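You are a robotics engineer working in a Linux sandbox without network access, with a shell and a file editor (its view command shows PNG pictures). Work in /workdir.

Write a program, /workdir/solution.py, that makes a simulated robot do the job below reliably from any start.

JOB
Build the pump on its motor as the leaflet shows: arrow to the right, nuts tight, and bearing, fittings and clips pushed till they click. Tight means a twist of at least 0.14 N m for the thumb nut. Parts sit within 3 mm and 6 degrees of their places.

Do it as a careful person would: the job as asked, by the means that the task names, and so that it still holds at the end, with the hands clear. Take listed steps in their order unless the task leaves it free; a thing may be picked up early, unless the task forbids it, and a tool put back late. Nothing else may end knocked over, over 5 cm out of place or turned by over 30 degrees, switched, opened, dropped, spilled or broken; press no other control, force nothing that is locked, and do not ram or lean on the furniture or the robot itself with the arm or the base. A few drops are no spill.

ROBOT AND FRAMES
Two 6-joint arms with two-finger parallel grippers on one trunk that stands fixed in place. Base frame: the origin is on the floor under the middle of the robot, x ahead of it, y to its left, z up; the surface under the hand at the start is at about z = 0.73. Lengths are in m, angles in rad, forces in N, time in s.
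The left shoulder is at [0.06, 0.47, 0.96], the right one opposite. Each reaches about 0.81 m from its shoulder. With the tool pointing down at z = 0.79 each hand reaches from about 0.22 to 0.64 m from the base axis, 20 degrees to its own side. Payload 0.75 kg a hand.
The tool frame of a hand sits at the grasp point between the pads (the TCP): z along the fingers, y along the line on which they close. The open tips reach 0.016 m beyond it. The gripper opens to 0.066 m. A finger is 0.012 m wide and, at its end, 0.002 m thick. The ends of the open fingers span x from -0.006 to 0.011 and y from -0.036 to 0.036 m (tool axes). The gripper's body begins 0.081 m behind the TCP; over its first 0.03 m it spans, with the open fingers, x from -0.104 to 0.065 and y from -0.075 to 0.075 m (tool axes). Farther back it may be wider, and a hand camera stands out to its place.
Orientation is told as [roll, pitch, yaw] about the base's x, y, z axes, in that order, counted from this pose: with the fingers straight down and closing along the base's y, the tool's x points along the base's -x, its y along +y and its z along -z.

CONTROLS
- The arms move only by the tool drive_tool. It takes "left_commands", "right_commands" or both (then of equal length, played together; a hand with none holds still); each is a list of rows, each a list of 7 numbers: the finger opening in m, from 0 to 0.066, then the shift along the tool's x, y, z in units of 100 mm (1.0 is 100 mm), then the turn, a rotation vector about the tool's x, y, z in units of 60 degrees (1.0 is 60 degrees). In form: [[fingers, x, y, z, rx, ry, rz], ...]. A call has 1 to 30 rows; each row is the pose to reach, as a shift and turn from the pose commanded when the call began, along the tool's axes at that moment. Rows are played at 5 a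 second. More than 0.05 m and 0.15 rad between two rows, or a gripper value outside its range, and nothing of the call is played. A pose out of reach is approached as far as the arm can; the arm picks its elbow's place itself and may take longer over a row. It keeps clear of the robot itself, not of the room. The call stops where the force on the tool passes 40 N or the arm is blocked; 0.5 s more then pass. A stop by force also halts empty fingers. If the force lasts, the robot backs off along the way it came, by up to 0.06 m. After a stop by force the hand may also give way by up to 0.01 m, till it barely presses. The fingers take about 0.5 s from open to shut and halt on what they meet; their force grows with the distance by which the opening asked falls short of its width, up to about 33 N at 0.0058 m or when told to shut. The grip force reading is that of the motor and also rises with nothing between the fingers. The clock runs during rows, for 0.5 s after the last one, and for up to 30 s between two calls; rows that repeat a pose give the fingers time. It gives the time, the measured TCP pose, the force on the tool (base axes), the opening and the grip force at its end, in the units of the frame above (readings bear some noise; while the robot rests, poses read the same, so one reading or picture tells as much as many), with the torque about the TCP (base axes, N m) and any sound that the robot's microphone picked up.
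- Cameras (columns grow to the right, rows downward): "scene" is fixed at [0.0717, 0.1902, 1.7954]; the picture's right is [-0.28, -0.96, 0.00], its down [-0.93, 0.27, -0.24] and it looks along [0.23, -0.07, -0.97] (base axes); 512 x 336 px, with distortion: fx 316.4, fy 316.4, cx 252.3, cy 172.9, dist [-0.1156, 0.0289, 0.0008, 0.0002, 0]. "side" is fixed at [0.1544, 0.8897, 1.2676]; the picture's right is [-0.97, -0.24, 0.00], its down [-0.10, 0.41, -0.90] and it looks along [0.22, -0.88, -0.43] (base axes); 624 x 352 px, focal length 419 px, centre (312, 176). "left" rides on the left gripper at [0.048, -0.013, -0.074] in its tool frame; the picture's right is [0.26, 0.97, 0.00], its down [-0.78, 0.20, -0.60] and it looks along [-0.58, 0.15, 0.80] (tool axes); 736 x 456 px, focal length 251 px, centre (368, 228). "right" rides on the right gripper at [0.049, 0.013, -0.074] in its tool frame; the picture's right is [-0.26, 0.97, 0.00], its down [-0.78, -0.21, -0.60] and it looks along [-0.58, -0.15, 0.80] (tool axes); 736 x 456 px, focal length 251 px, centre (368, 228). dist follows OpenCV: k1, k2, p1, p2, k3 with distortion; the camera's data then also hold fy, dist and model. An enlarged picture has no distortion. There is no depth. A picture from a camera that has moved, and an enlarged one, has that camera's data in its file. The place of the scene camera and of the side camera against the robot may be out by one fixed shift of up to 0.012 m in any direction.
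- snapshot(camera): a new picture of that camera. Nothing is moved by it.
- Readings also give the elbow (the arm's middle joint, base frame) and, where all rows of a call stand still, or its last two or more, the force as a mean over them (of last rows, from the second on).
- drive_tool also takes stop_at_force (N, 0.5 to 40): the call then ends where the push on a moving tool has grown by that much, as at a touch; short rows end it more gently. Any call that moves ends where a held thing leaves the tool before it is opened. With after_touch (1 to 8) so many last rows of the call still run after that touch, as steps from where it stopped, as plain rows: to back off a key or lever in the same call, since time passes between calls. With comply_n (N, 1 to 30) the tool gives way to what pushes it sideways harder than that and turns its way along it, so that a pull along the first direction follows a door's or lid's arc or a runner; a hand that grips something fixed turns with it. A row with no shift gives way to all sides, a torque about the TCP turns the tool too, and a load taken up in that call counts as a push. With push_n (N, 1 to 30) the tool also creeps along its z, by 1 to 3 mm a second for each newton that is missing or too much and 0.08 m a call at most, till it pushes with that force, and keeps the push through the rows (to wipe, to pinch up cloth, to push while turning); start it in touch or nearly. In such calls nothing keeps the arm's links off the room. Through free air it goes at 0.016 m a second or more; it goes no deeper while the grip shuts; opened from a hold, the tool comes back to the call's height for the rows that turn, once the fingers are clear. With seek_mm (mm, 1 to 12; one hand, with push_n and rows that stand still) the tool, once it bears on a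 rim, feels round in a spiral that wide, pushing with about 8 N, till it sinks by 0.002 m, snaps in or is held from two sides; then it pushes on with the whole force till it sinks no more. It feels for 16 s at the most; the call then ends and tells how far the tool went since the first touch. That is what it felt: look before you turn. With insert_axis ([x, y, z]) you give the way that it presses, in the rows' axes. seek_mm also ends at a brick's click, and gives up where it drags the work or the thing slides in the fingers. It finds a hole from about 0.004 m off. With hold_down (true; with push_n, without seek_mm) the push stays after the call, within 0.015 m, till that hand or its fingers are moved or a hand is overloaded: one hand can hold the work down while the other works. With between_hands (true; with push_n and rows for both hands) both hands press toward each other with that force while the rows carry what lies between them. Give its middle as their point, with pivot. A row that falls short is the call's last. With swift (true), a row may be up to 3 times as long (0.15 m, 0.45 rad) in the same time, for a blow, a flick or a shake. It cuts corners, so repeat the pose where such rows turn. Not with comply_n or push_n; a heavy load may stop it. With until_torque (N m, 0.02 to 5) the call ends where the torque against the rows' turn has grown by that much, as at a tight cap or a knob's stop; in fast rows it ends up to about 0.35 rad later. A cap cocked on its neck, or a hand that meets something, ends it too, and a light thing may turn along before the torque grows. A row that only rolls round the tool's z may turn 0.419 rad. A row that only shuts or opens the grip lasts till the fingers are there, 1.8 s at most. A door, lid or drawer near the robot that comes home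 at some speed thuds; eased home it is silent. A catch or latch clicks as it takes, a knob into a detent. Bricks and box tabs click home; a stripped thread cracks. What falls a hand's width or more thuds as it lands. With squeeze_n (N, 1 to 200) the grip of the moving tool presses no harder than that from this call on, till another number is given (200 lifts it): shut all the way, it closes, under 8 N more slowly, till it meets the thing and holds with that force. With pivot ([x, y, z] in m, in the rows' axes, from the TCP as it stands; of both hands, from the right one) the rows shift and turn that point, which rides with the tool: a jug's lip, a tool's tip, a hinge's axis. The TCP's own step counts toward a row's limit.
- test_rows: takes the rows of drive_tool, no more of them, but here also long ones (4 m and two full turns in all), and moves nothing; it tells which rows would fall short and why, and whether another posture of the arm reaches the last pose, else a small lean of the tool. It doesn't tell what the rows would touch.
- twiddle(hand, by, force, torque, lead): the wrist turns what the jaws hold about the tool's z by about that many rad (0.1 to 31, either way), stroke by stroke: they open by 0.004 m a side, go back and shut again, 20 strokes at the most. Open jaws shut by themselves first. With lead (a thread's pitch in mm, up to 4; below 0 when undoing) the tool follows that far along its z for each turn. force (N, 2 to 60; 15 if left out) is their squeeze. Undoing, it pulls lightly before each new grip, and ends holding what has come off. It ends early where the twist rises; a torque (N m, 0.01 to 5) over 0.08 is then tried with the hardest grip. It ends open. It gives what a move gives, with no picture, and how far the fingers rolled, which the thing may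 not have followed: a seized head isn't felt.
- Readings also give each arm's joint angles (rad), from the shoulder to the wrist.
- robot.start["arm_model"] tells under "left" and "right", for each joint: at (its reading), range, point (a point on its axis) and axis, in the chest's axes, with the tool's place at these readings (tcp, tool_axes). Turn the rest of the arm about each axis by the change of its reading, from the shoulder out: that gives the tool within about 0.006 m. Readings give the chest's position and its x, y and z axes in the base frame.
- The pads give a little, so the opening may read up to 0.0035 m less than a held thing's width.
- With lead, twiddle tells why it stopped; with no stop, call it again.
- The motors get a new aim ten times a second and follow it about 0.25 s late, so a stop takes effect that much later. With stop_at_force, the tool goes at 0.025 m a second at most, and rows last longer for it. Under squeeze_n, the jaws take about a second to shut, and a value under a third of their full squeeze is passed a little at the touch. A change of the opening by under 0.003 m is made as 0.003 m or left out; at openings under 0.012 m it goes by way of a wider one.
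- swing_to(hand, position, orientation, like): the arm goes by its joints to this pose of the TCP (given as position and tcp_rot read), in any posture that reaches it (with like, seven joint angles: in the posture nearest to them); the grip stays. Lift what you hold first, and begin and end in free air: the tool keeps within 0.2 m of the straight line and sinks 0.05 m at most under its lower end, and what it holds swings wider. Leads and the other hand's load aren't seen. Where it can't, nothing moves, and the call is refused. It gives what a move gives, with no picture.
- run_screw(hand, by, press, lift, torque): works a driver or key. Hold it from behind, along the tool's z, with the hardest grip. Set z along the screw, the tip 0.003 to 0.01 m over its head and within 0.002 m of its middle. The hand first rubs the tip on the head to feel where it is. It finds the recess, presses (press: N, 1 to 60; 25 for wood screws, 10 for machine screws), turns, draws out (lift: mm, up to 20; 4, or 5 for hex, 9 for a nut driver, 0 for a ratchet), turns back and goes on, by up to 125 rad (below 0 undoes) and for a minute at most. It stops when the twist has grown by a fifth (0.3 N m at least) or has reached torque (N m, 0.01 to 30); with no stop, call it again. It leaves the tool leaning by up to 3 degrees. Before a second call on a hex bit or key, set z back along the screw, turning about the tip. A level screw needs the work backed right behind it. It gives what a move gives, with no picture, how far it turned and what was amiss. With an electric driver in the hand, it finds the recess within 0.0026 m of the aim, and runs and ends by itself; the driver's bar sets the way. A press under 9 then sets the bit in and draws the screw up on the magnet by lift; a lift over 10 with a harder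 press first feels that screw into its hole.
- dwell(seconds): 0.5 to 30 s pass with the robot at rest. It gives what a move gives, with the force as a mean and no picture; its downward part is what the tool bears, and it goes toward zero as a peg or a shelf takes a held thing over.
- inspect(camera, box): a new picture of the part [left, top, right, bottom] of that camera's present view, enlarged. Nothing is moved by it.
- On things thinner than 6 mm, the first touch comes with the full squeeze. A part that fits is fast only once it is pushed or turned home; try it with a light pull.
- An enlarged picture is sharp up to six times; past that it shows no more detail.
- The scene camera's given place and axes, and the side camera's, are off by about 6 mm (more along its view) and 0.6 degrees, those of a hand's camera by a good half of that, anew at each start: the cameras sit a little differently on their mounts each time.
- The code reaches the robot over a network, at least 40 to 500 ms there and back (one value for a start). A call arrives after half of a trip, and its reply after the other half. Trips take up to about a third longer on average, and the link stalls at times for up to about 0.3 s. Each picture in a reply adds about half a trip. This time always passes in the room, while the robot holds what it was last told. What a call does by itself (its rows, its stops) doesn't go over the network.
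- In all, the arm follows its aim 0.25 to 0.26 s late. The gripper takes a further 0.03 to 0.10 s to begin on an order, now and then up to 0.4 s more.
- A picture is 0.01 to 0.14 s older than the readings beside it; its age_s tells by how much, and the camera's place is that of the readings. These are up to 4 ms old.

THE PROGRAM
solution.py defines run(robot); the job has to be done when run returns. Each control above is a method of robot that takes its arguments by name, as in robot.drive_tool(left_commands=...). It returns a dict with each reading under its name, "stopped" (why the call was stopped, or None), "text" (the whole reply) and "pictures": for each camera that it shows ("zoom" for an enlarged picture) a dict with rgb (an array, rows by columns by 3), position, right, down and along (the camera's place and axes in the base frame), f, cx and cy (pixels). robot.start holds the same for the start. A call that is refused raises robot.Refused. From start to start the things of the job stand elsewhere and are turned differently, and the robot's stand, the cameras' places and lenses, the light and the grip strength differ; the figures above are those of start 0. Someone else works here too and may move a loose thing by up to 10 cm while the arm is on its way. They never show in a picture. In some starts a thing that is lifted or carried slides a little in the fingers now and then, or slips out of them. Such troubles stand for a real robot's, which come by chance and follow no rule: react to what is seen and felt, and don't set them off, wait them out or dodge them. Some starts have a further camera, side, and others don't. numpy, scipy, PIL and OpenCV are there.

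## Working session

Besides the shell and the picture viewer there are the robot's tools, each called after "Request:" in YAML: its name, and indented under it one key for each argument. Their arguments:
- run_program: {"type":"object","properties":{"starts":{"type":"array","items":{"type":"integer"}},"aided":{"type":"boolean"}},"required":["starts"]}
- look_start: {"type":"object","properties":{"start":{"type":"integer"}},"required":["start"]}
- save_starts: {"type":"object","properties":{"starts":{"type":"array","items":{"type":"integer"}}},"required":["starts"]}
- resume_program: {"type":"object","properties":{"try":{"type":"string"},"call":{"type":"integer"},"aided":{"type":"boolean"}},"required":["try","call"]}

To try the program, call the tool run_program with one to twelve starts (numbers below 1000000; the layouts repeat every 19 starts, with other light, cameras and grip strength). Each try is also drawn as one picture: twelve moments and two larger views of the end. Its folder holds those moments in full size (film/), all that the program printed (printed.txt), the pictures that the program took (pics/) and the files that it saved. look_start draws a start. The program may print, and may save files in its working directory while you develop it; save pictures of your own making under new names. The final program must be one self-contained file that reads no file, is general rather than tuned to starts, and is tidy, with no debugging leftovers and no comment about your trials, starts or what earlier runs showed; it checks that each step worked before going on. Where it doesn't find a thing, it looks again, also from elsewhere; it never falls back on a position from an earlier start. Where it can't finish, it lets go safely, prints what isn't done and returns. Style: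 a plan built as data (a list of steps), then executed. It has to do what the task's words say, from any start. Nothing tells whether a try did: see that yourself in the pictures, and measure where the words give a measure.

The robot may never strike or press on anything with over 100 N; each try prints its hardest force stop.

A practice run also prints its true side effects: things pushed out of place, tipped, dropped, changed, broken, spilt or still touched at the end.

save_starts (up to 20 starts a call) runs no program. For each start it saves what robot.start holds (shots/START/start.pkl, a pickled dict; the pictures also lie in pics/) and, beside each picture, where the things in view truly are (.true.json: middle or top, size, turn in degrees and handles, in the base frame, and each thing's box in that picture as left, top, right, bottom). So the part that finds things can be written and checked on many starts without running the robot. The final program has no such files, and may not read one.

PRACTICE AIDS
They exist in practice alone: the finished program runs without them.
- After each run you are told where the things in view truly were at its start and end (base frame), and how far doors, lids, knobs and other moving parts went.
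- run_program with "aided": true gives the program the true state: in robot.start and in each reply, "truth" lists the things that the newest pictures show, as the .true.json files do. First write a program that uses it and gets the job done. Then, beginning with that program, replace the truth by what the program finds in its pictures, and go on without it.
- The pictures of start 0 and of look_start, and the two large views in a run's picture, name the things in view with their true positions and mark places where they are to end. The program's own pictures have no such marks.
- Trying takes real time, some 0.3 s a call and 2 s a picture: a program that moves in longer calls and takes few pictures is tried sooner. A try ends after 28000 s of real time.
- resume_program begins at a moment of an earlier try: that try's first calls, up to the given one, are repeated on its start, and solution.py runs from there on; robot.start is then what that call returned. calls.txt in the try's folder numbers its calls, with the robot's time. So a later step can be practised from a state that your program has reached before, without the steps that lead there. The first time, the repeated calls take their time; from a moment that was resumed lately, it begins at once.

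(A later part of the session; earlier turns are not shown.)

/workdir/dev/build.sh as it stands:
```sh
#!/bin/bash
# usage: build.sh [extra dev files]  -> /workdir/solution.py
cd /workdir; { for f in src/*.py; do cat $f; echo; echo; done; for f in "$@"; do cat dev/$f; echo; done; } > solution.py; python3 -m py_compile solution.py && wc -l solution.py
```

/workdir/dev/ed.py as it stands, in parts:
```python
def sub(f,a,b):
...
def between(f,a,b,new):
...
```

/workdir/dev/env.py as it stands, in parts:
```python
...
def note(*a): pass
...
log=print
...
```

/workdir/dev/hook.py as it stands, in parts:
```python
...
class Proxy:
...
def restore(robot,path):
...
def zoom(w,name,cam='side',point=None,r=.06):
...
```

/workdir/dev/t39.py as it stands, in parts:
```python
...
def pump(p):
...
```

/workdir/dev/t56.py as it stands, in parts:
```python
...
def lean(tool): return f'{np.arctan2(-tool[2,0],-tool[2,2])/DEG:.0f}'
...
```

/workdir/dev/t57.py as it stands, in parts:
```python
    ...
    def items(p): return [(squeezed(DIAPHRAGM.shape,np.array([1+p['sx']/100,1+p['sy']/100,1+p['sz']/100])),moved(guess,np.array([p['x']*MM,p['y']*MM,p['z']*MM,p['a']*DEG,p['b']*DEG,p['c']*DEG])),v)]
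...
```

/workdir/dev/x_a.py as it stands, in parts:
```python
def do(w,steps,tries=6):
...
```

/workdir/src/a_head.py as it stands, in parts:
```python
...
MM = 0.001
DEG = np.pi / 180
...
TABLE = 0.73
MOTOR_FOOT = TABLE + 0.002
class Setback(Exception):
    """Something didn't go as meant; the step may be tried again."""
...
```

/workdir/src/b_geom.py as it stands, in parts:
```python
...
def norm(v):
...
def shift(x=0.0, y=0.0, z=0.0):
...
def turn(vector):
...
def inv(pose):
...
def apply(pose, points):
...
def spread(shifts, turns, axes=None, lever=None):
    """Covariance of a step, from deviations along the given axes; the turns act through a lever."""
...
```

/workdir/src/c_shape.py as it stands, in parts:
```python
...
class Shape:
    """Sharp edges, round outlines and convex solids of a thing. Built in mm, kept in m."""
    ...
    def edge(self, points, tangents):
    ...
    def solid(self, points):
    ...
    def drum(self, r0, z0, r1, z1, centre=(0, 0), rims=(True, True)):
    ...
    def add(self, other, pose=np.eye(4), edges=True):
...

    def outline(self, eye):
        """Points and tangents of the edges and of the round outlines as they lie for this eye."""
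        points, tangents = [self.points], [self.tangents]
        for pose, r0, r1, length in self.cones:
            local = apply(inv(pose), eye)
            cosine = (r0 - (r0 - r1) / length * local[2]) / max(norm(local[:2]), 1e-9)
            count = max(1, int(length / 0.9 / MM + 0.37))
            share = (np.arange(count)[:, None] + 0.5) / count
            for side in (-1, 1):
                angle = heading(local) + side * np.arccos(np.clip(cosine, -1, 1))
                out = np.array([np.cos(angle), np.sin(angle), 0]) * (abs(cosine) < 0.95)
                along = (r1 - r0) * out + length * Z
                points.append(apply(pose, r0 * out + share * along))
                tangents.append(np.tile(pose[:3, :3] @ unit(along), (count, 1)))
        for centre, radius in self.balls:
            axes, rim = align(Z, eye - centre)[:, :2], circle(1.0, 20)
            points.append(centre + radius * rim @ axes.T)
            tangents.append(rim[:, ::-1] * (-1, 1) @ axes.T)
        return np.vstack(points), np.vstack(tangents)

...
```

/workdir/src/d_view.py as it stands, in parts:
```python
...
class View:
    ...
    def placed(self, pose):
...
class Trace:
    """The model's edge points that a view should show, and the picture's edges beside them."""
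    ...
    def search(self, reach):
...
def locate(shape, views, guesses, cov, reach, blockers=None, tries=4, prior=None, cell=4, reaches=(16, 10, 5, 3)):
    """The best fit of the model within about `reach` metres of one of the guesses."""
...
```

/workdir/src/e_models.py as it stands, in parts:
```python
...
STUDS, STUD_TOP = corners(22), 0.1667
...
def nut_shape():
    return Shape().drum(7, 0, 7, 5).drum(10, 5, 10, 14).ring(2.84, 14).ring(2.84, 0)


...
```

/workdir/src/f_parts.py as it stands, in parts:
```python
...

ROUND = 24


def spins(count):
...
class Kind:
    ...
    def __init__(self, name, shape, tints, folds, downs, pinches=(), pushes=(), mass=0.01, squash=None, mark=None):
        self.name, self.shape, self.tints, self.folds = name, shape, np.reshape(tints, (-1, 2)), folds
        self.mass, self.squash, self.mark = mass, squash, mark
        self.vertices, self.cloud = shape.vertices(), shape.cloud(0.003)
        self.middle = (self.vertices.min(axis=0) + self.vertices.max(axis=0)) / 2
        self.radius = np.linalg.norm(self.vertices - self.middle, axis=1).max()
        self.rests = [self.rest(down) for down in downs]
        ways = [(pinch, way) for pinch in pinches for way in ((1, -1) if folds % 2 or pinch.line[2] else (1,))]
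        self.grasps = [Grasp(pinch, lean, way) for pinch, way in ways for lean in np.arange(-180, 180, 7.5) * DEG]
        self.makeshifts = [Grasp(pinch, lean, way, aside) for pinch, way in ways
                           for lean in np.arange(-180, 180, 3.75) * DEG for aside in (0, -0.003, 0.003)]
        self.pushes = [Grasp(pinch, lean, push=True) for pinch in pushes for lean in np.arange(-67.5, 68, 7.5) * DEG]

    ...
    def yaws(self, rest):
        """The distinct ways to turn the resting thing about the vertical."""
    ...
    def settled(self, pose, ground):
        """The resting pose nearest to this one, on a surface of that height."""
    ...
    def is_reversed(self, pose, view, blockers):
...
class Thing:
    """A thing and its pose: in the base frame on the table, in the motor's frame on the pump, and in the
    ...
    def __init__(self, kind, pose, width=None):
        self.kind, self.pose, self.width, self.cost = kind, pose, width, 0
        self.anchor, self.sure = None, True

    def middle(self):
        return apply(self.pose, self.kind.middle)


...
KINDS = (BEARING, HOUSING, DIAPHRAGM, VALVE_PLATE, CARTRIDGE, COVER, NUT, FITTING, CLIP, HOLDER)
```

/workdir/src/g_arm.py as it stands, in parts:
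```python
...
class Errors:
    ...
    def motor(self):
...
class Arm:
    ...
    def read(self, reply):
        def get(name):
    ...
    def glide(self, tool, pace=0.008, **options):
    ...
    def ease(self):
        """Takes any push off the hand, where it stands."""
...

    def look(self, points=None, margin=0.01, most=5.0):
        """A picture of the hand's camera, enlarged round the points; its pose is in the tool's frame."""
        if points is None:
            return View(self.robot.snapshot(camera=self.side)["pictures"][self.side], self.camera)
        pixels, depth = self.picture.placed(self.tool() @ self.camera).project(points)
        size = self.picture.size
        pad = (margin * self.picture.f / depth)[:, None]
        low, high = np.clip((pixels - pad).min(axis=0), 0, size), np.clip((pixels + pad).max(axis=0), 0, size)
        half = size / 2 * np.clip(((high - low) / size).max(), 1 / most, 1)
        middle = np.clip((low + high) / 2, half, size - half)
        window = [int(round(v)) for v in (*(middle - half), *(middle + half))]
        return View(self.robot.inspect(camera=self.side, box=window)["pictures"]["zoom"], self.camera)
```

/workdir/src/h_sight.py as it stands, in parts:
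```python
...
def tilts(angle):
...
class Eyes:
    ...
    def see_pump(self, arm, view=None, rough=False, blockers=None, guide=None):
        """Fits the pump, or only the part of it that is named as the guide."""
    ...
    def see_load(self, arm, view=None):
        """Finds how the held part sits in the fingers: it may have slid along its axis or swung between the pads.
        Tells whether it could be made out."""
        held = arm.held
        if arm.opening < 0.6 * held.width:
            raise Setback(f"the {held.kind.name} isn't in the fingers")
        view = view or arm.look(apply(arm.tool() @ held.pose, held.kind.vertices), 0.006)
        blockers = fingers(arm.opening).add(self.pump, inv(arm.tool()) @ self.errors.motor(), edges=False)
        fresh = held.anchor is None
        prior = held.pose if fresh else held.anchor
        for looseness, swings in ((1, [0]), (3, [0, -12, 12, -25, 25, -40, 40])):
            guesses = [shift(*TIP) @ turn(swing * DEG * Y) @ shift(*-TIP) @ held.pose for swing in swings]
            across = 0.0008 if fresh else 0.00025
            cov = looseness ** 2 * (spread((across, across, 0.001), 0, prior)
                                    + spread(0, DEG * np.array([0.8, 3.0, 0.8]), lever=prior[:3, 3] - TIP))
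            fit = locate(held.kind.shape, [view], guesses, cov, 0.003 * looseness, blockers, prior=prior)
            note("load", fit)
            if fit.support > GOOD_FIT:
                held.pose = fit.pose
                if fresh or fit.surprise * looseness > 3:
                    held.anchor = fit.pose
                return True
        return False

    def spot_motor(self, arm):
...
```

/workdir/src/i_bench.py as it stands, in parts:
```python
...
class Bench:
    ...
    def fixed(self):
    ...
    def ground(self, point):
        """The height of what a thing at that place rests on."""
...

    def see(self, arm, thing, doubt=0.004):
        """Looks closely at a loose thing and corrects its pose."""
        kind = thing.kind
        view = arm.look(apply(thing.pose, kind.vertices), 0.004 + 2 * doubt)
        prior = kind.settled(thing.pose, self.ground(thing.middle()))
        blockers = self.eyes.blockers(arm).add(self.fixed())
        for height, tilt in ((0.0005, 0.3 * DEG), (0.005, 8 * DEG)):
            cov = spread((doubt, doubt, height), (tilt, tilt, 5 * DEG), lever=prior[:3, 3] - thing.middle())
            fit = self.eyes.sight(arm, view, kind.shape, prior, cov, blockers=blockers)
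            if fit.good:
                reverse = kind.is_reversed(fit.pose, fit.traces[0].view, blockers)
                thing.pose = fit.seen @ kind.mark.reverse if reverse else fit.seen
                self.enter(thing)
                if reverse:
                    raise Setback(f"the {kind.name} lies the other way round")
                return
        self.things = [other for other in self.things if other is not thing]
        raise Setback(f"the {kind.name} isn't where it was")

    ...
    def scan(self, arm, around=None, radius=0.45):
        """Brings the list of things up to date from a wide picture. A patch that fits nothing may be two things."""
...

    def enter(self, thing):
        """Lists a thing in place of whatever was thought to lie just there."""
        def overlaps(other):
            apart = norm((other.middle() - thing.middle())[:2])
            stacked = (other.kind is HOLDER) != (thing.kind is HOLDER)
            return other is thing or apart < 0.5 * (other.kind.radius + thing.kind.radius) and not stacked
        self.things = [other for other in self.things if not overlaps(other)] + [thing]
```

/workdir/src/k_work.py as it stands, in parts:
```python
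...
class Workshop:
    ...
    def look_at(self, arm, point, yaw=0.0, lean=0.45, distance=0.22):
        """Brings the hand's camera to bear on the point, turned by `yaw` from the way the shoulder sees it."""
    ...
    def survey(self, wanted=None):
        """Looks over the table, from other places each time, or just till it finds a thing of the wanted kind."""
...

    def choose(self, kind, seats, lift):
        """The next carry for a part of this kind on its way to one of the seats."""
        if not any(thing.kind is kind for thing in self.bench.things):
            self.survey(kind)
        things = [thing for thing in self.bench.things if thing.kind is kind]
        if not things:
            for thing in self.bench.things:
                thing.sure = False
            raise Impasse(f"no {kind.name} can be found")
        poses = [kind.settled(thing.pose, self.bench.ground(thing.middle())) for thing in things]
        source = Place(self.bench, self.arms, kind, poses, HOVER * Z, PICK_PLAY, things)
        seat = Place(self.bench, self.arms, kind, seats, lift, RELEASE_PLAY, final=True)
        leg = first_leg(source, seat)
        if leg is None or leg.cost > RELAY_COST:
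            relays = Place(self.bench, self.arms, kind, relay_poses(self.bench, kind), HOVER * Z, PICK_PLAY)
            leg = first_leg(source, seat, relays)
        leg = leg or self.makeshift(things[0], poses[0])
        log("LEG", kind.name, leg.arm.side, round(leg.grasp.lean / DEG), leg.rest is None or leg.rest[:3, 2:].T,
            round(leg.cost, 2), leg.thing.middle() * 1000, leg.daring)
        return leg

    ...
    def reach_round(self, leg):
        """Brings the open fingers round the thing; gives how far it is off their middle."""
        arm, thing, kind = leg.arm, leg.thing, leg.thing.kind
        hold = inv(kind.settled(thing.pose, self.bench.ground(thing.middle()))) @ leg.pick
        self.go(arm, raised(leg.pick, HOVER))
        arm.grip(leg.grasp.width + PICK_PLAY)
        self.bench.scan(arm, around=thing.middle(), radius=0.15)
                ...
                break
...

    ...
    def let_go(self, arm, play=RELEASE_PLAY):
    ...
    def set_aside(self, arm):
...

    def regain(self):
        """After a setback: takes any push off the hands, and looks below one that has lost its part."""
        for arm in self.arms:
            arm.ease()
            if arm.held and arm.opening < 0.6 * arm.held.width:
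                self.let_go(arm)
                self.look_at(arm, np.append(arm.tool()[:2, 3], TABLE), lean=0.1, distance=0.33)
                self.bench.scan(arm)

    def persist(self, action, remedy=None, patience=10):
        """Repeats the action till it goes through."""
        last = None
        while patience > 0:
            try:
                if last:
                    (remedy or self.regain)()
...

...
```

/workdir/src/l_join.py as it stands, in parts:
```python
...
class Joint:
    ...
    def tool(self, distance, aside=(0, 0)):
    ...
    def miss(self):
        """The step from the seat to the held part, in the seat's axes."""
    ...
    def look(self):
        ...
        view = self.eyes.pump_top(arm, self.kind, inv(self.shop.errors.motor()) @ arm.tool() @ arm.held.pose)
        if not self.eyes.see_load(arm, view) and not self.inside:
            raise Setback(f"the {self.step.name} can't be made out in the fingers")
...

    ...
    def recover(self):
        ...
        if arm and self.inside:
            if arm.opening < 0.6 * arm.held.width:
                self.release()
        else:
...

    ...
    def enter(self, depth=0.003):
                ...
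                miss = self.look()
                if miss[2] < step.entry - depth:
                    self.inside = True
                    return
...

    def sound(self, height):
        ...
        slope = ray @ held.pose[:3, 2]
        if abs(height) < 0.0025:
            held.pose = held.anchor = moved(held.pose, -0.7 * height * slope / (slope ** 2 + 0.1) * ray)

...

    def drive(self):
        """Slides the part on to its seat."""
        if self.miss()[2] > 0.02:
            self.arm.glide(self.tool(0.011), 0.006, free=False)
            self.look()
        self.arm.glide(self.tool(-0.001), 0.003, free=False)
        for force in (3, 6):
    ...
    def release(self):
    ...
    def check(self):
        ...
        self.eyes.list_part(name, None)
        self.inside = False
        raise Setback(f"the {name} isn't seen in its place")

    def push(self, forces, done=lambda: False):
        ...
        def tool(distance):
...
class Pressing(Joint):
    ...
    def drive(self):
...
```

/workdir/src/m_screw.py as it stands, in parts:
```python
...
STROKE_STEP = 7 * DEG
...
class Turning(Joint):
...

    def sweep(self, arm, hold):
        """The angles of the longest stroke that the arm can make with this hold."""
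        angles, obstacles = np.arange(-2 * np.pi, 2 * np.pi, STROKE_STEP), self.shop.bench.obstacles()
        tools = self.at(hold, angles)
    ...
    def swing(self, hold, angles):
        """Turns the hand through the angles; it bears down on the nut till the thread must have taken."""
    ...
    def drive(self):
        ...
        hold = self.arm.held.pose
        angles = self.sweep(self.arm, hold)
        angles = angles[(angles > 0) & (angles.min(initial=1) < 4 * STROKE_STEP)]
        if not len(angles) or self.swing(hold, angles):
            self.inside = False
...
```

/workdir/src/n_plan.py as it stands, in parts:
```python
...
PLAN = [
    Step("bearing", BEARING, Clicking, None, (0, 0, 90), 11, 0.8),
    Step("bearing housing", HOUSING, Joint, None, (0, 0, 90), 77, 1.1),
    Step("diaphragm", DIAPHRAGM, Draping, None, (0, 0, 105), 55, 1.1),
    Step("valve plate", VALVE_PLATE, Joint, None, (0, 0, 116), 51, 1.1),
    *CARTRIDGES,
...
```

```bash
cd /workdir; python3 - <<'E'
import re
for l in open('runs/046_start34/out.txt'):
    if 'STEP thumb' in l or 'TIGHT' in l or 'SETBACK' in l or 'STROKES' in l: print(l.strip()[:120])
    m=re.search(r'twist ([\d.]+) (\S+) \[(.*?)\] (.*)',l)
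    if m and float(m[1])>5.8:
        T=eval(m[4]); T.sort(); print('     ',m[1],m[2],[(round(t[0][0]*1000),round(t[0][1]*1000),t[1]) for t in T])
E
```

```text
[433 834s] SETBACK the cartridge isn't in the fingers
[436 838s] SETBACK the right arm was stopped on its way
[582 1135s] STEP thumb nut 1
[607 1180s] SETBACK the thumb nut 1 can't be turned on its stud
[623 1217s]    STROKES right 0.0 48
      5.83 0.045 [(532, -178, -128.0)]
      5.91 0.096 [(532, -178, -156.0)]
      5.99 0.055 [(532, -178, 177.0)]
      6.05 0.154 [(532, -178, 169.0)]
      6.12 0.215 [(532, -178, 166.0)]
      6.16 0.105 [(532, -178, 166.0)]
      6.2 0.255 [(532, -178, 166.0)]
[698 1506s]    TIGHT [0.   0.   0.   0.   0.   0.15 0.26] 6.202777777777777
[700 1508s] STEP thumb nut 2
[731 1569s]    STROKES right 0.0 48
      5.85 -0.004 [(488, -222, 107.0), (532, -178, 165.0)]
      5.93 0.094 [(488, -222, 78.0), (532, -178, 165.0)]
      6.01 0.195 [(488, -222, 51.0), (532, -178, 165.0)]
      6.05 0.195 [(488, -222, 46.0), (532, -178, 165.0)]
      6.09 0.075 [(488, -222, 46.0), (532, -178, 165.0)]
      6.16 0.285 [(488, -222, 42.0), (532, -178, 165.0)]
      6.2 0.055 [(488, -222, 42.0), (532, -178, 165.0)]
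      6.24 0.195 [(488, -222, 42.0), (532, -178, 165.0)]
[805 1760s]    TIGHT [0.   0.   0.   0.   0.   0.2  0.28] 6.2416666666666645
[807 1762s] STEP thumb nut 3
[819 1776s] SETBACK the thumb nut isn't in the fingers
[848 1828s]    STROKES right 0.0 48
      5.83 0.015 [(488, -222, 42.0), (488, -178, 168.0), (532, -178, 165.0)]
      5.91 0.015 [(488, -222, 42.0), (488, -178, 140.0), (532, -178, 165.0)]
      5.99 0.044 [(488, -222, 42.0), (488, -178, 112.0), (532, -178, 165.0)]
      6.07 0.225 [(488, -222, 42.0), (488, -178, 87.0), (532, -178, 165.0)]
      6.11 0.085 [(488, -222, 42.0), (488, -178, 87.0), (532, -178, 165.0)]
      6.14 0.245 [(488, -222, 42.0), (488, -178, 87.0), (532, -178, 165.0)]
      6.22 0.005 [(488, -222, 42.0), (488, -178, 87.0), (532, -178, 165.0)]
      6.3 0.105 [(488, -222, 42.0), (488, -178, 86.0), (532, -178, 165.0)]
      6.34 0.255 [(488, -222, 42.0), (488, -178, 86.0), (532, -178, 165.0)]
      6.38 0.125 [(488, -222, 42.0), (488, -178, 85.0), (532, -178, 165.0)]
[921 2035s]    TIGHT [0.   0.   0.   0.   0.   0.24 0.26] 6.3777777777777755
[923 2037s] STEP thumb nut 4
[949 2076s] SETBACK the thumb nut 4 can't be turned on its stud
[959 2093s] SETBACK the thumb nut 4 can't be turned on its stud
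[974 2124s]    STROKES right 0.0 48
      5.83 -0.015 [(488, -222, 42.0), (488, -178, 85.0), (532, -222, 165.0), (532, -178, 165.0)]
      5.91 0.025 [(488, -222, 42.0), (488, -178, 85.0), (532, -222, 137.0), (532, -178, 165.0)]
      5.99 0.035 [(488, -222, 42.0), (488, -178, 85.0), (532, -222, 109.0), (532, -178, 165.0)]
      6.07 0.245 [(488, -222, 42.0), (488, -178, 85.0), (532, -222, 83.0), (532, -178, 165.0)]
      6.11 0.155 [(488, -222, 42.0), (488, -178, 85.0), (532, -222, 81.0), (532, -178, 165.0)]
      6.12 0.075 [(488, -222, 42.0), (488, -178, 85.0), (532, -222, 81.0), (532, -178, 165.0)]
      6.2 0.005 [(488, -222, 42.0), (488, -178, 85.0), (532, -222, 79.0), (532, -178, 165.0)]
      6.28 0.105 [(488, -222, 42.0), (488, -178, 85.0), (532, -222, 79.0), (532, -178, 165.0)]
      6.32 0.235 [(488, -222, 42.0), (488, -178, 85.0), (532, -222, 79.0), (532, -178, 165.0)]
      6.36 0.115 [(488, -222, 42.0), (488, -178, 85.0), (532, -222, 78.0), (532, -178, 165.0)]
[1049 2345s]    TIGHT [0.   0.   0.   0.   0.   0.24 0.23] 6.358333333333331
[1051 2347s] STEP thumb nut 1
[1051 2348s]    STROKES right 0.0 48
      6.08 0.215 [(488, -222, 42.0), (488, -178, 85.0), (532, -222, 78.0), (532, -178, 162.0)]
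      6.12 0.155 [(488, -222, 42.0), (488, -178, 85.0), (532, -222, 78.0), (532, -178, 158.0)]
      6.16 0.125 [(488, -222, 42.0), (488, -178, 85.0), (532, -222, 78.0), (532, -178, 158.0)]
      6.23 0.155 [(488, -222, 42.0), (488, -178, 85.0), (532, -222, 78.0), (532, -178, 157.0)]
      6.27 0.195 [(488, -222, 42.0), (488, -178, 85.0), (532, -222, 78.0), (532, -178, 157.0)]
      6.31 0.105 [(488, -222, 42.0), (488, -178, 85.0), (532, -222, 78.0), (532, -178, 157.0)]
[1070 2401s]    TIGHT [0.21 0.2 ] 6.31111111111111
[1072 2403s] STEP thumb nut 2
[1072 2405s]    STROKES right 0.0 48
      6.08 0.255 [(488, -222, 36.0), (488, -178, 85.0), (532, -222, 78.0), (532, -178, 157.0)]
      6.12 0.145 [(488, -222, 36.0), (488, -178, 85.0), (532, -222, 78.0), (532, -178, 157.0)]
      6.16 0.245 [(488, -222, 36.0), (488, -178, 85.0), (532, -222, 78.0), (532, -178, 157.0)]
      6.23 0.235 [(488, -222, 35.0), (488, -178, 85.0), (532, -222, 78.0), (532, -178, 157.0)]
      6.27 0.165 [(488, -222, 35.0), (488, -178, 85.0), (532, -222, 78.0), (532, -178, 157.0)]
      6.31 0.205 [(488, -222, 35.0), (488, -178, 85.0), (532, -222, 78.0), (532, -178, 157.0)]
[1093 2460s]    TIGHT [0.26 0.23] 6.31111111111111
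[1095 2462s] STEP thumb nut 3
[1095 2464s]    STROKES right 0.0 48
      6.08 0.135 [(488, -222, 35.0), (488, -178, 85.0), (532, -222, 78.0), (532, -178, 157.0)]
      6.12 0.085 [(488, -222, 35.0), (488, -178, 85.0), (532, -222, 78.0), (532, -178, 157.0)]
      6.16 0.195 [(488, -222, 35.0), (488, -178, 85.0), (532, -222, 78.0), (532, -178, 157.0)]
      6.23 0.135 [(488, -222, 35.0), (488, -178, 84.0), (532, -222, 78.0), (532, -178, 157.0)]
      6.27 0.175 [(488, -222, 35.0), (488, -178, 84.0), (532, -222, 78.0), (532, -178, 157.0)]
      6.31 0.185 [(488, -222, 35.0), (488, -178, 84.0), (532, -222, 78.0), (532, -178, 157.0)]
[1114 2517s]    TIGHT [0.2  0.18] 6.31111111111111
[1116 2519s] STEP thumb nut 4
[1116 2521s]    STROKES right 0.0 48
      6.08 0.125 [(488, -222, 35.0), (488, -178, 84.0), (532, -222, 78.0), (532, -178, 157.0)]
      6.12 0.185 [(488, -222, 35.0), (488, -178, 84.0), (532, -222, 78.0), (532, -178, 157.0)]
      6.16 -0.015 [(488, -222, 35.0), (488, -178, 84.0), (532, -222, 78.0), (532, -178, 157.0)]
      6.23 0.155 [(488, -222, 35.0), (488, -178, 84.0), (532, -222, 77.0), (532, -178, 157.0)]
      6.27 0.094 [(488, -222, 35.0), (488, -178, 84.0), (532, -222, 77.0), (532, -178, 157.0)]
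      6.31 0.135 [(488, -222, 35.0), (488, -178, 84.0), (532, -222, 77.0), (532, -178, 157.0)]
[1139 2576s]    TIGHT [0.18 0.15] 6.31111111111111
```

```bash
cd /workdir; grep -n -B3 'CHECK thumb nut' runs/046_start34/out.txt | cut -c1-120 | head -24; sed -n '/^\[42[0-9] /,/^\[44[0-9] /p' runs/046_start34/out.txt | grep -v 'want\|patch\|     \[' | cut -c1-200 | head -30
```

```text
891-[698 1506s]    TIGHT [0.   0.   0.   0.   0.   0.15 0.26] 6.202777777777777
892-[699 1507s] sight 403 s=0.70 z=2.7 n=462 [ 506.53 -199.06  732.07]
893-[699 1507s] sight 404 s=0.74 z=2.4 n=131 [ 531.03 -177.52  886.89]
894:[699 1507s]    CHECK thumb nut 1 [ 0.33  0.15 -3.53 -0.34 -4.15  0.  ]
--
973-[805 1760s]    TIGHT [0.   0.   0.   0.   0.   0.2  0.28] 6.2416666666666645
974-[806 1761s] sight 434 s=0.70 z=1.9 n=754 [ 508.18 -199.52  732.16]
975-[806 1761s] sight 435 s=0.75 z=0.9 n=116 [ 486.15 -221.23  888.  ]
976:[806 1761s]    CHECK thumb nut 2 [-0.21 -0.02 -2.41 -0.28 -0.42  0.  ]
--
1067-[921 2035s]    TIGHT [0.   0.   0.   0.   0.   0.24 0.26] 6.3777777777777755
1068-[922 2036s] sight 467 s=0.63 z=2.4 n=654 [ 508.89 -198.73  732.01]
1069-[922 2036s] sight 468 s=0.69 z=1.0 n=115 [ 486.4  -176.89  887.96]
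1070:[922 2036s]    CHECK thumb nut 3 [-0.37  0.31 -2.55 -0.54 -0.13  0.  ]
--
1182-[1049 2345s]    TIGHT [0.   0.   0.   0.   0.   0.24 0.23] 6.358333333333331
1183-[1050 2346s] sight 514 s=0.50 z=1.9 n=673 [ 509.17 -199.27  732.27]
1184-[1050 2346s] sight 515 s=0.73 z=2.3 n=133 [ 530.21 -221.33  887.64]
1185:[1050 2346s]    CHECK thumb nut 4 [-0.15  0.3  -2.92 -0.42 -4.19  0.  ]
--
1199-[1070 2401s]    TIGHT [0.21 0.2 ] 6.31111111111111
1200-[1071 2402s] sight 520 s=0.46 z=1.5 n=577 [ 508.75 -199.27  733.26]
1201-[1071 2402s] sight 521 s=0.73 z=2.4 n=130 [ 530.55 -177.16  887.47]
1202:[1071 2402s]    CHECK thumb nut 1 [-0.18  0.48 -3.15 -1.06 -4.02  0.  ]
[420 810s] bearing 261 s=0.11 z=1.1 n=352 [ 587.59 -228.15  727.48]
[421 811s] cartridge 262 s=0.21 z=0.9 n=131 [ 590.63 -232.56  734.53]
[422 815s] cartridge 263 s=0.25 z=0.9 n=78 [ 568.79 -256.57  731.2 ]
[423 819s] sight 264 s=0.71 z=1.0 n=123 [ 541.74 -165.74  739.33]
[423 819s]    mark cartridge 1.03 0.0
[425 824s] sight 265 s=0.72 z=1.4 n=134 [ 542.84 -165.65  739.66]
[425 824s]    mark cartridge 0.94 0.0
[425 824s]    miss [15.84 -0.59 20.33]
[427 826s] sight 266 s=0.51 z=0.7 n=108 [ 542.53 -164.83  740.12]
[427 826s]    mark cartridge 0.79 0.0
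[427 826s]    miss [-0.97 -2.13  1.43]
[429 829s] sight 267 s=0.61 z=1.4 n=114 [ 542.98 -166.23  739.49]
[429 829s]    mark cartridge 0.79 0.0
[429 829s]    miss [-1.62 -2.03  3.48]
[431 831s] sight 268 s=0.63 z=0.7 n=116 [ 543.42 -166.1   740.24]
[431 831s]    mark cartridge 0.79 0.0
[431 831s]    miss [-0.23 -1.98  3.68]
[432 833s]    grip 0.0 22.3
[433 834s] SETBACK the cartridge isn't in the fingers
[434 835s] zoom 269 setback
[434 835s] SAVED setback1 call 434 clock None
[436 838s]    ROBOT drive_tool stopped in row 6 (right hand): the arm was blocked; the commanded pose is now the measured one []
[436 838s] SETBACK the right arm was stopped on its way
[437 838s] zoom 270 setback
[437 838s] SAVED setback2 call 437 clock None
[439 844s] scan 271 [ 4.67  0.22 -0.34]
```

```bash
cd /workdir; F=runs/046_start34/fits; python3 dev/mont.py dev/m.png 3 0.7 1.0 $F/0403_* $F/0404_* $F/0435_* $F/0264_* $F/0266_* $F/0268_* $F/0269_* $F/0270_* $F/0271_*
```

```text
(no output)
```

View /workdir/dev/m.png

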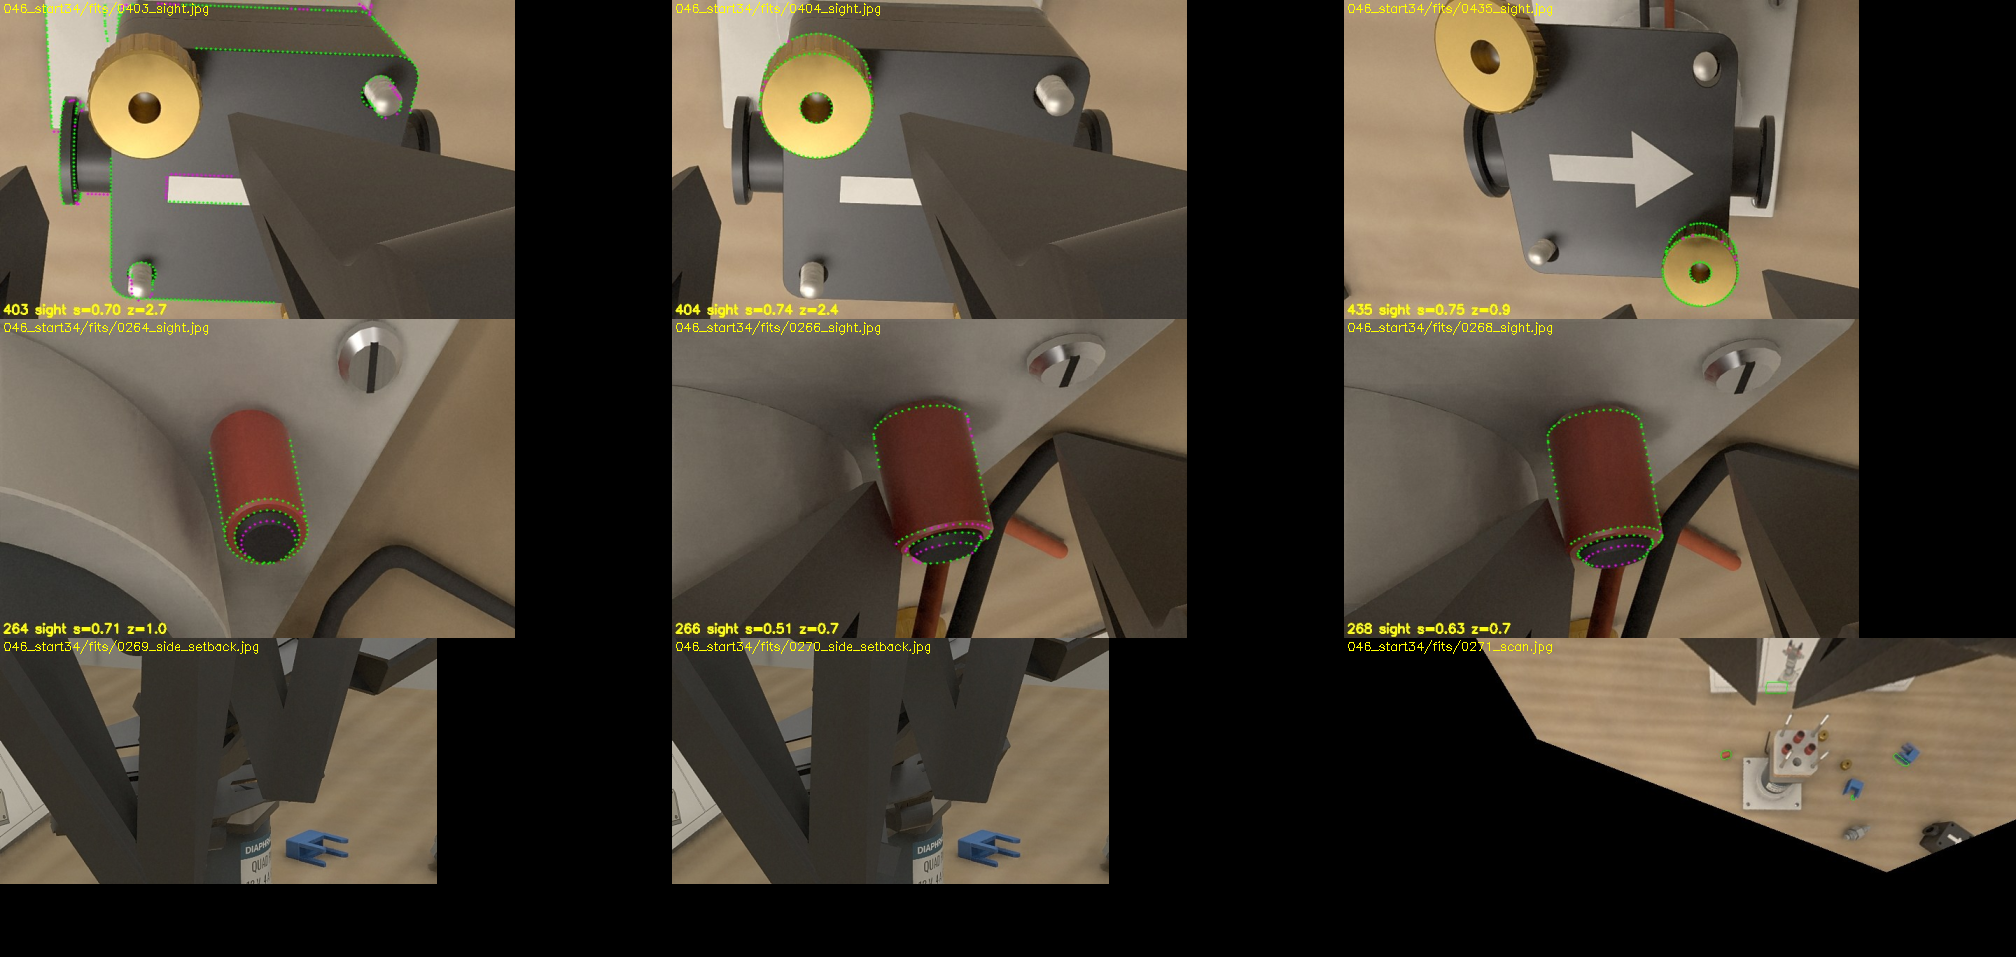

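```bash
cd /workdir; cat > dev/t58.py <<'E'
import re,glob,sys,numpy as np,collections
seat={'bearing':.829,'bearing housing':.833,'diaphragm':.8425,'valve plate':.854,'cartridge':.861,'cover':.875,'thumb nut':.897,'clip':.882,'fitting':.875}
for f in sys.argv[1:]:
    step=None; D=collections.defaultdict(list); lean={}
    for l in open(f):
        m=re.search(r'STEP (.*)',l)
        if m: step=m[1]
        m=re.search(r'LEG .*? (left|right) (-?\d+)',l)
        if m: lean[step]=m[2]
        m=re.search(r'J \[(.*?)\] F \[.*?\] (\[.*\])',l)
        if m:
            J=np.array(m[1].split(),float); T=eval(m[2]); k=re.sub(r' \d$','',step)
            if not T or k=='fitting': continue
            t=max(T,key=lambda t:t[0][2]); D[step].append((t[0][2]-seat[k])*1000-J[2])
    print(f); print('  ',' | '.join(f'{k} {lean.get(k)}: {np.median(v):.1f}' for k,v in D.items()))
E
python3 dev/t58.py runs/04[3-6]*/out.txt runs/038*/out.txt; grep 'CHECK' runs/046_start34/out.txt | cut -c1-100
```

```text
runs/043_start0/out.txt
   
runs/044_start0/out.txt
   bearing 38: -0.5 | bearing housing 22: 0.2 | diaphragm 22: 0.7 | valve plate 22: -0.4 | cartridge 1 22: 1.3 | cartridge 2 15: 0.9 | cartridge 3 22: 1.2 | cartridge 4 15: 1.8 | cover 30: 0.4 | thumb nut 1 22: 0.3 | thumb nut 2 15: 0.9 | thumb nut 3 22: 0.4 | thumb nut 4 22: 2.0
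runs/044_start12/out.txt
   bearing 38: -0.2 | bearing housing 15: -0.5 | diaphragm -7: -0.6 | valve plate 0: -1.2 | cartridge 1 0: 0.8 | cartridge 2 7: 2.0 | cartridge 3 -45: 1.7
runs/045_start20/out.txt
   
runs/045_start21/out.txt
   
runs/045_start22/out.txt
   
runs/045_start23/out.txt
   
runs/045_start24/out.txt
   
runs/045_start25/out.txt
   
runs/045_start26/out.txt
   
runs/045_start27/out.txt
   
runs/046_start23/out.txt
   bearing 38: -0.1 | bearing housing 38: 0.1 | diaphragm 45: 0.5
runs/046_start34/out.txt
   bearing 38: 0.2 | bearing housing 15: -0.5 | diaphragm 7: 0.7 | valve plate 0: -1.2 | cartridge 1 15: 0.7 | cartridge 2 15: 2.1 | cartridge 3 30: 0.5 | cartridge 4 52: 0.0 | cover 15: -0.3 | thumb nut 1 15: 1.4 | thumb nut 2 15: 0.8 | thumb nut 3 15: 0.6 | thumb nut 4 15: 1.3 | clip 2 7: 1.1
runs/038_start0/out.txt
   bearing 38: -0.3 | bearing housing 22: -0.1 | diaphragm 22: 1.2 | valve plate 22: 0.0 | cartridge 1 38: 0.6 | cartridge 2 15: 1.0 | cartridge 3 45: 0.5
runs/038_start12/out.txt
   bearing 38: -0.2 | bearing housing 15: -0.1 | diaphragm 30: 0.6
[147 223s]    CHECK bearing [ 0.16 -0.13  0.62 -0.3  -0.31  0.  ]
[176 269s]    CHECK bearing housing [ 0.84  0.69  0.48 -0.34 -0.05 -0.05]
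[211 326s]    CHECK diaphragm [-0.47 -0.14  0.69  0.   -0.2  -0.23]
[273 435s]    CHECK valve plate [-0.91 -0.73  1.25 -0.06 -0.08  0.11]
[305 506s]    CHECK cartridge 1 [ 0.36  1.41  3.17 -2.78 -1.    0.  ]
[327 558s]    CHECK cartridge 1 [ 0.17  0.12  0.2   0.2  -0.11  0.  ]
[349 597s]    CHECK cartridge 2 [ 0.76 -0.3   3.86  0.54 -0.2   0.  ]
[371 655s]    CHECK cartridge 2 [ 0.22 -0.16 -1.38 -0.94  0.06 -0.  ]
[396 730s]    CHECK cartridge 3 [ 0.31 -0.18  3.32  0.1   0.16  0.  ]
[414 788s]    CHECK cartridge 3 [ 0.41 -0.41 -0.68  0.01  0.7   0.  ]
[513 1001s]    CHECK cartridge 4 [ 0.79  0.07  4.1   0.13 -1.65 -0.  ]
[531 1051s]    CHECK cartridge 4 [ 0.29 -0.26 -1.01 -0.15 -0.13 -0.  ]
[533 1052s]    CHECK cartridge 1 [ 0.33 -0.04  1.34  0.88  0.08 -0.  ]
[538 1061s]    CHECK cartridge 2 [ 0.01 -0.48 -0.53 -0.5  -0.46 -0.  ]
[540 1062s]    CHECK cartridge 3 [ 0.22 -0.48 -0.34 -0.44 -0.5   0.  ]
[581 1135s]    CHECK cover [-0.12  0.02  1.26  1.73 -0.01  0.02]
[699 1507s]    CHECK thumb nut 1 [ 0.33  0.15 -3.53 -0.34 -4.15  0.  ]
[806 1761s]    CHECK thumb nut 2 [-0.21 -0.02 -2.41 -0.28 -0.42  0.  ]
[922 2036s]    CHECK thumb nut 3 [-0.37  0.31 -2.55 -0.54 -0.13  0.  ]
[1050 2346s]    CHECK thumb nut 4 [-0.15  0.3  -2.92 -0.42 -4.19  0.  ]
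[1071 2402s]    CHECK thumb nut 1 [-0.18  0.48 -3.15 -1.06 -4.02  0.  ]
[1094 2462s]    CHECK thumb nut 2 [-0.12  0.29 -2.26  0.62 -0.11 -0.  ]
[1115 2518s]    CHECK thumb nut 3 [-0.36  0.48 -2.62 -0.35 -0.34  0.  ]
[1140 2577s]    CHECK thumb nut 4 [ 0.08  0.31 -2.15 -0.47 -1.17 -0.  ]
[1179 2661s]    CHECK fitting 1 [ 0.84 -0.76  0.27  0.04  0.31 -0.34]
[1256 2812s]    CHECK fitting 2 [-0.59  0.36  0.4   0.44  0.37 -0.12]
[1311 2922s]    CHECK clip 1 [-0.07 -0.22 -0.22 -0.26 -0.37  0.07]
[1365 3038s]    CHECK clip 2 [-0.72  0.16  1.22 -0.39 -0.44  0.9 ]
```

```bash
cd /workdir; cat dev/ed.py; cat > /tmp/e1.py <<'E'
import sys; sys.path.insert(0,'/workdir/dev')
from ed import *
sub('src/c_shape.py','''    def outline(self, eye):''','''    def narrowed(self, share):
        """The shape squeezed along its x to that share of its width, without its round outlines."""
        shape, scale = Shape(), np.array([share, 1, 1])
        for hull in self.hulls:
            shape.solid(hull * scale / MM)
        return shape.edge(self.points * scale / MM, self.tangents * scale)

    def outline(self, eye):''')
sub('src/e_models.py','drum(10, 5, 10, 14)','drum(9.78, 5, 9.78, 14)')
sub('src/f_parts.py','''        self.mass, self.squash, self.mark = mass, squash, mark
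''','''        self.mass, self.squash, self.mark = mass, squash, mark
        self.gripped = shape.narrowed(1 - (squash + GRIP_OVERRUN) / pinches[0].width) if squash else shape
''')
sub('src/f_parts.py','ROUND = 24\n','ROUND = 24\nGRIP_OVERRUN = 0.0003\n')
sub('src/h_sight.py','fit = locate(held.kind.shape, [view], guesses, cov, 0.003 * looseness','fit = locate(held.kind.gripped, [view], guesses, cov, 0.003 * looseness')
# entry: every corner must be in
sub('src/l_join.py','''                if miss[2] < step.entry - depth:
''','''                if miss[2] + 0.5 * self.kind.radius * norm(miss[3:5]) < step.entry - depth:
''')
sub('src/m_screw.py','''    def sweep(self, arm, hold):
        """The angles of the longest stroke that the arm can make with this hold."""
        angles, obstacles = np.arange(-2 * np.pi, 2 * np.pi, STROKE_STEP), self.shop.bench.obstacles()''','''    def sweep(self, arm, hold, first=-2 * np.pi):
        """The angles of the longest stroke that the arm can make with this hold."""
        angles, obstacles = np.arange(first, 2 * np.pi, STROKE_STEP), self.shop.bench.obstacles()''')
sub('src/m_screw.py','''        angles = self.sweep(self.arm, hold)
        angles = angles[(angles > 0) & (angles.min(initial=1) < 4 * STROKE_STEP)]
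        if not len(angles) or self.swing(hold, angles):''','''        angles = self.sweep(self.arm, hold, STROKE_STEP)
        if angles.min(initial=np.inf) > 4 * STROKE_STEP or self.swing(hold, angles):''')
E
python3 /tmp/e1.py
```

```text
def sub(f,a,b):
    f='/workdir/src/'+f if '/' not in f else f
    s=open(f).read(); assert s.count(a)==1,(f,a,s.count(a)); open(f,'w').write(s.replace(a,b))
def between(f,a,b,new):
    f='/workdir/src/'+f if '/' not in f else f
    s=open(f).read(); i=s.index(a); j=s.index(b,i+1) if b else len(s); open(f,'w').write(s[:i]+new+s[j:])
```

```bash
cd /workdir; ls runs/023_start0; sed -n 195p runs/023_start0/calls.txt; grep -n "squash\|squeeze" runs/023_start0/*.py 2>/dev/null | head; grep -h " grip " runs/*/out.txt | awk '{print $4,$5}' | sort | uniq -c | sort -k2 | awk '{printf "%s:%s/%s  ",$1,$2,$3}' | cut -c1-1500
```

```text
calls.txt
film
film.png
fits
out.txt
pics
printed.txt
solution.py
state_bearing.pkl
state_bearing_housing.pkl
state_setback.pkl
195 372.8 s drive_tool
650:    def __init__(self, name, shape, tints, folds, downs, pinches=(), pushes=(), mass=0.01, squeeze=200):
652:        self.mass, self.squeeze = mass, squeeze
721:                 4, [-Z], [(6 * Z, 0, 58, 0)], squeeze=4)
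1561:        arm.grip(0, squeeze_n=kind.squeeze)
1:0.0/22.3  1:0.0101/33.0  1:0.0101/33.3  1:0.0101/33.8  1:0.0103/32.6  1:0.0103/33.0  1:0.0104/31.2  1:0.0104/33.1  1:0.0104/33.2  1:0.0104/33.7  1:0.0105/32.0  2:0.0105/32.6  2:0.0105/32.7  3:0.0105/32.8  6:0.0105/32.9  4:0.0105/33.0  1:0.0105/33.1  3:0.0105/33.4  2:0.0105/33.5  1:0.0105/33.6  1:0.0106/32.7  4:0.0106/33.0  1:0.0106/33.1  1:0.0107/31.8  1:0.0107/32.0  1:0.0122/32.5  2:0.0122/32.6  1:0.0122/33.3  1:0.0123/32.7  8:0.018/  1:0.018/32.7  1:0.018/32.8  1:0.0181/32.8  1:0.0181/32.9  1:0.0181/33.5  2:0.0182/  1:0.0182/32.5  1:0.0182/33.0  1:0.0182/33.2  1:0.0182/33.9  4:0.0184/  1:0.0184/32.9  1:0.0184/33.0  1:0.0184/33.1  1:0.0185/33.0  1:0.0227/32.3  1:0.0227/32.9  1:0.0227/33.1  1:0.0227/33.2  1:0.0228/32.6  1:0.0228/32.9  2:0.0228/33.1  1:0.0228/33.3  1:0.0229/32.7  1:0.023/33.1  2:0.0269/32.4  1:0.0269/32.7  2:0.0269/33.2  1:0.027/32.8  1:0.0273/33.3  1:0.0274/32.0  1:0.0274/32.3  1:0.0276/32.7  1:0.0277/33.2  1:0.0278/31.9  1:0.0278/32.0  1:0.0278/33.1  2:0.0279/33.2  1:0.0279/33.4  1:0.028/32.6  1:0.028/32.7  1:0.0476/8.8  1:0.0522/3.2  2:0.0562/0.8  1:0.0562/1.2  1:0.0563/0.9  1:0.0563/1.0  2:0.0563/1.1  1:0.0563/1.2  1:0.0563/1.3  1:0.0567/32.6  1:0.0567/33.2  1:0.0568/33.0  1:0.0568/33.4  1:0.057/31.7  1:0.057/32.0  1:0.057/32.2  1:0.057/32.4  3:0.057/32.9  1:0.0571/32.6  1:0.0571/32.8  1:0.0571/32.9  1:0.0571/33.2  1:0.0572/33.0  2:0.0573/31.9  1:0.0573/32.5  1:0.0573/32.6  1:0.0573/32.7  2:0.0573/33.1  1:0.0574/32.7  2:0.0574/33.0  1:0.0574/33.2  
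```

```bash
cd /workdir; cat > /tmp/e2.py <<'E'
import sys; sys.path.insert(0,'/workdir/dev')
from ed import *
sub('f_parts.py','''        self.anchor, self.sure = None, True

    def middle(self):
        return apply(self.pose, self.kind.middle)
''','''        self.anchor, self.sure, self.unseen = None, True, 0

    def middle(self):
        return apply(self.pose, self.kind.middle)

    def is_perched(self):
        """Whether the loose thing lies on top of the pump."""
        return self.middle()[2] > MOTOR_FOOT + 0.08
''')
sub('f_parts.py','''        self.rests = [self.rest(down) for down in downs]
''','''        self.rests, self.is_plate = [self.rest(down) for down in downs], self.radius > 0.035
''')
sub('h_sight.py','''                held.pose = fit.pose
                if fresh or fit.surprise * looseness > 3:
                    held.anchor = fit.pose
                return True
        return False
''','''                held.pose, held.unseen = fit.pose, 0
                if fresh or fit.surprise * looseness > 3:
                    held.anchor = fit.pose
                return True
        held.unseen += 1
        return False
''')
sub('h_sight.py','''        if arm.opening < 0.6 * held.width:
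            raise Setback(f"the {held.kind.name} isn't in the fingers")''','''        if arm.has_lost():
            raise Setback(f"the {held.kind.name} isn't in the fingers")''')
sub('g_arm.py','''    def look(self, points=None''','''    def has_lost(self):
        return self.held is not None and self.opening < 0.6 * self.held.width

    def look(self, points=None''')
sub('i_bench.py','''    def see(self, arm, thing, doubt=0.004):''','''    def resting(self, thing):
        """The thing's pose as it must lie on level ground; on the pump it may lie anyhow."""
        return thing.pose if thing.is_perched() else thing.kind.settled(thing.pose, self.ground(thing.middle()))

    def see(self, arm, thing, doubt=0.004):''')
sub('i_bench.py','prior = kind.settled(thing.pose, self.ground(thing.middle()))','prior = self.resting(thing)')
sub('i_bench.py','for height, tilt in ((0.0005, 0.3 * DEG), (0.005, 8 * DEG)):','for height, tilt in ((0.0005, 0.3 * DEG), (0.005, 8 * DEG))[thing.is_perched():]:')
sub('i_bench.py','''    def enter(self, thing):''','''    def search_pump(self, arm, kind):
        """Lists a part of this kind that has come to lie on the pump or hangs on its studs, if there is one."""
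        eyes = self.eyes
        deck = max([0.09, *(apply(p.pose, p.kind.vertices)[:, 2].max() for p in eyes.built.values() if p.kind.is_plate)])
        poses = [shift(z=STUD_TOP - 0.004 if kind.is_plate else deck) @ yaw @ rest
                 for rest in kind.rests for yaw in kind.yaws(rest)]
        if kind.is_plate:
            poses += [shift(z=z) @ turn(tilt) @ yaw for z in np.arange(deck, STUD_TOP, 0.012)
                      for tilt in tilts(12 * DEG)[:5] for yaw in spins(4)[:4 // kind.folds]]
        view = arm.look(apply(eyes.errors.motor(), [(0, 0, deck), (0, 0, STUD_TOP + 0.02)]), 0.05)
        eyes.see_pump(arm, view)
        view, blockers = view.placed(arm.tool() @ view.pose), eyes.blockers(arm).add(self.fixed())
        fit = locate(kind.shape, [view], list(eyes.errors.motor() @ poses), spread(0.015, 15 * DEG),
                     0.012 if kind.is_plate else 0.035, blockers, tries=8)
        note("perch", fit)
        thing = Thing(kind, fit.pose @ kind.mark.reverse if kind.is_reversed(fit.pose, view, blockers) else fit.pose)
        if fit.merit > 0.52 and fit.count > 0.5 * len(Trace(kind.shape, fit.pose, view).points) and thing.is_perched():
            self.enter(thing)
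            return True
        return False

    def enter(self, thing):''')
sub('k_work.py','''    def choose(self, kind, seats, lift):
        """The next carry for a part of this kind on its way to one of the seats."""
        if not any(thing.kind is kind for thing in self.bench.things):
            self.survey(kind)
        things = [thing for thing in self.bench.things if thing.kind is kind]
''','''    def search_pump(self, kind):
        """Looks with either hand for a part that has come to lie on the pump."""
        for arm in sorted(self.arms, key=self.parked):
            self.look_at(arm, apply(self.errors.motor(), 0.15 * Z), self.chance.uniform(-0.5, 0.5), 0.2, 0.2)
            if self.bench.search_pump(arm, kind):
                return True
        return False

    def choose(self, kind, seats, lift):
        """The next carry for a part of this kind on its way to one of the seats."""
        if not any(thing.kind is kind for thing in self.bench.things) and not self.search_pump(kind):
            self.survey(kind)
        things = [thing for thing in self.bench.things if thing.kind is kind]
        things = [thing for thing in things if thing.is_perched()] or things
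''')
sub('k_work.py','poses = [kind.settled(thing.pose, self.bench.ground(thing.middle())) for thing in things]','poses = [self.bench.resting(thing) for thing in things]')
sub('k_work.py','hold = inv(kind.settled(thing.pose, self.bench.ground(thing.middle()))) @ leg.pick','hold = inv(self.bench.resting(thing)) @ leg.pick')
between('k_work.py','    def regain(self):','    def persist(','''    def regain(self):
        """After a setback: takes any push off the hands, and looks below one that has lost its part. What can't
        be made out in the fingers is put down."""
        for arm in self.arms:
            arm.ease()
            if arm.has_lost():
                lost = self.let_go(arm)
                self.look_at(arm, np.append(lost.middle()[:2], TABLE), lean=0.1, distance=0.33)
                self.bench.scan(arm)
                if norm((lost.middle() - self.errors.motor()[:3, 3])[:2]) < 0.07:
                    self.search_pump(lost.kind)
            elif arm.held and arm.held.unseen > 1:
                self.set_aside(arm)

''')
sub('l_join.py','''        if not self.eyes.see_load(arm, view) and not self.inside:''','''        if not self.eyes.see_load(arm, view) and (self.kind.squash or not self.inside):''')
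sub('l_join.py','''            if arm.opening < 0.6 * arm.held.width:
                self.release()''','''            if arm.has_lost() or arm.held.unseen:
                self.release()''')
sub('l_join.py','''        if abs(height) < 0.0025:''','''        if abs(height) < 0.0025 and not self.kind.is_plate:''')
sub('l_join.py','''        self.inside = False
        raise Setback(f"the {name} isn't seen in its place")''','''        self.inside = False
        self.shop.search_pump(self.kind)
        raise Setback(f"the {name} isn't seen in its place")''')
sub('l_join.py','''    def drive(self):
        for _ in range(3):
            hold = self.arm.held.pose
''','''    def drive(self):
        self.arm.glide(self.tool(self.step.entry - 0.018), 0.004, free=False)
        self.look()
        for _ in range(3):
            hold = self.arm.held.pose
''')
E
python3 /tmp/e2.py; cat > dev/x_t.py <<'E'
def run(robot):
    w,_=restore(Proxy(robot),'/workdir/runs/046_start23/state_setback2.pkl')
    log(list(w.eyes.built),[t.kind.name for t in w.bench.things])
    do(w,PLAN[2:],6); w.persist(w.stand_down,patience=3); zoom(w,'end')
E
dev/build.sh hook.py x_a.py x_t.py; python3 - <<'E'
exec(open('/workdir/dev/env.py').read())
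print([(k.name,round(k.radius,4),k.is_plate) for k in KINDS])
E
```

```text
2457 solution.py
[('bearing', np.float64(0.0161), np.False_), ('bearing housing', np.float64(0.0403), np.True_), ('diaphragm', np.float64(0.0391), np.True_), ('valve plate', np.float64(0.0392), np.True_), ('cartridge', np.float64(0.0101), np.False_), ('cover', np.float64(0.0416), np.True_), ('thumb nut', np.float64(0.012), np.False_), ('fitting', np.float64(0.0274), np.False_), ('clip', np.float64(0.023), np.False_), ('holder', np.float64(0.0737), np.True_)]
```

```bash
cd /workdir; sed -i 's/PLAN\[2:\]/PLAN[2:3]/' dev/x_t.py; dev/build.sh hook.py x_a.py x_t.py
```

```text
2457 solution.py
```

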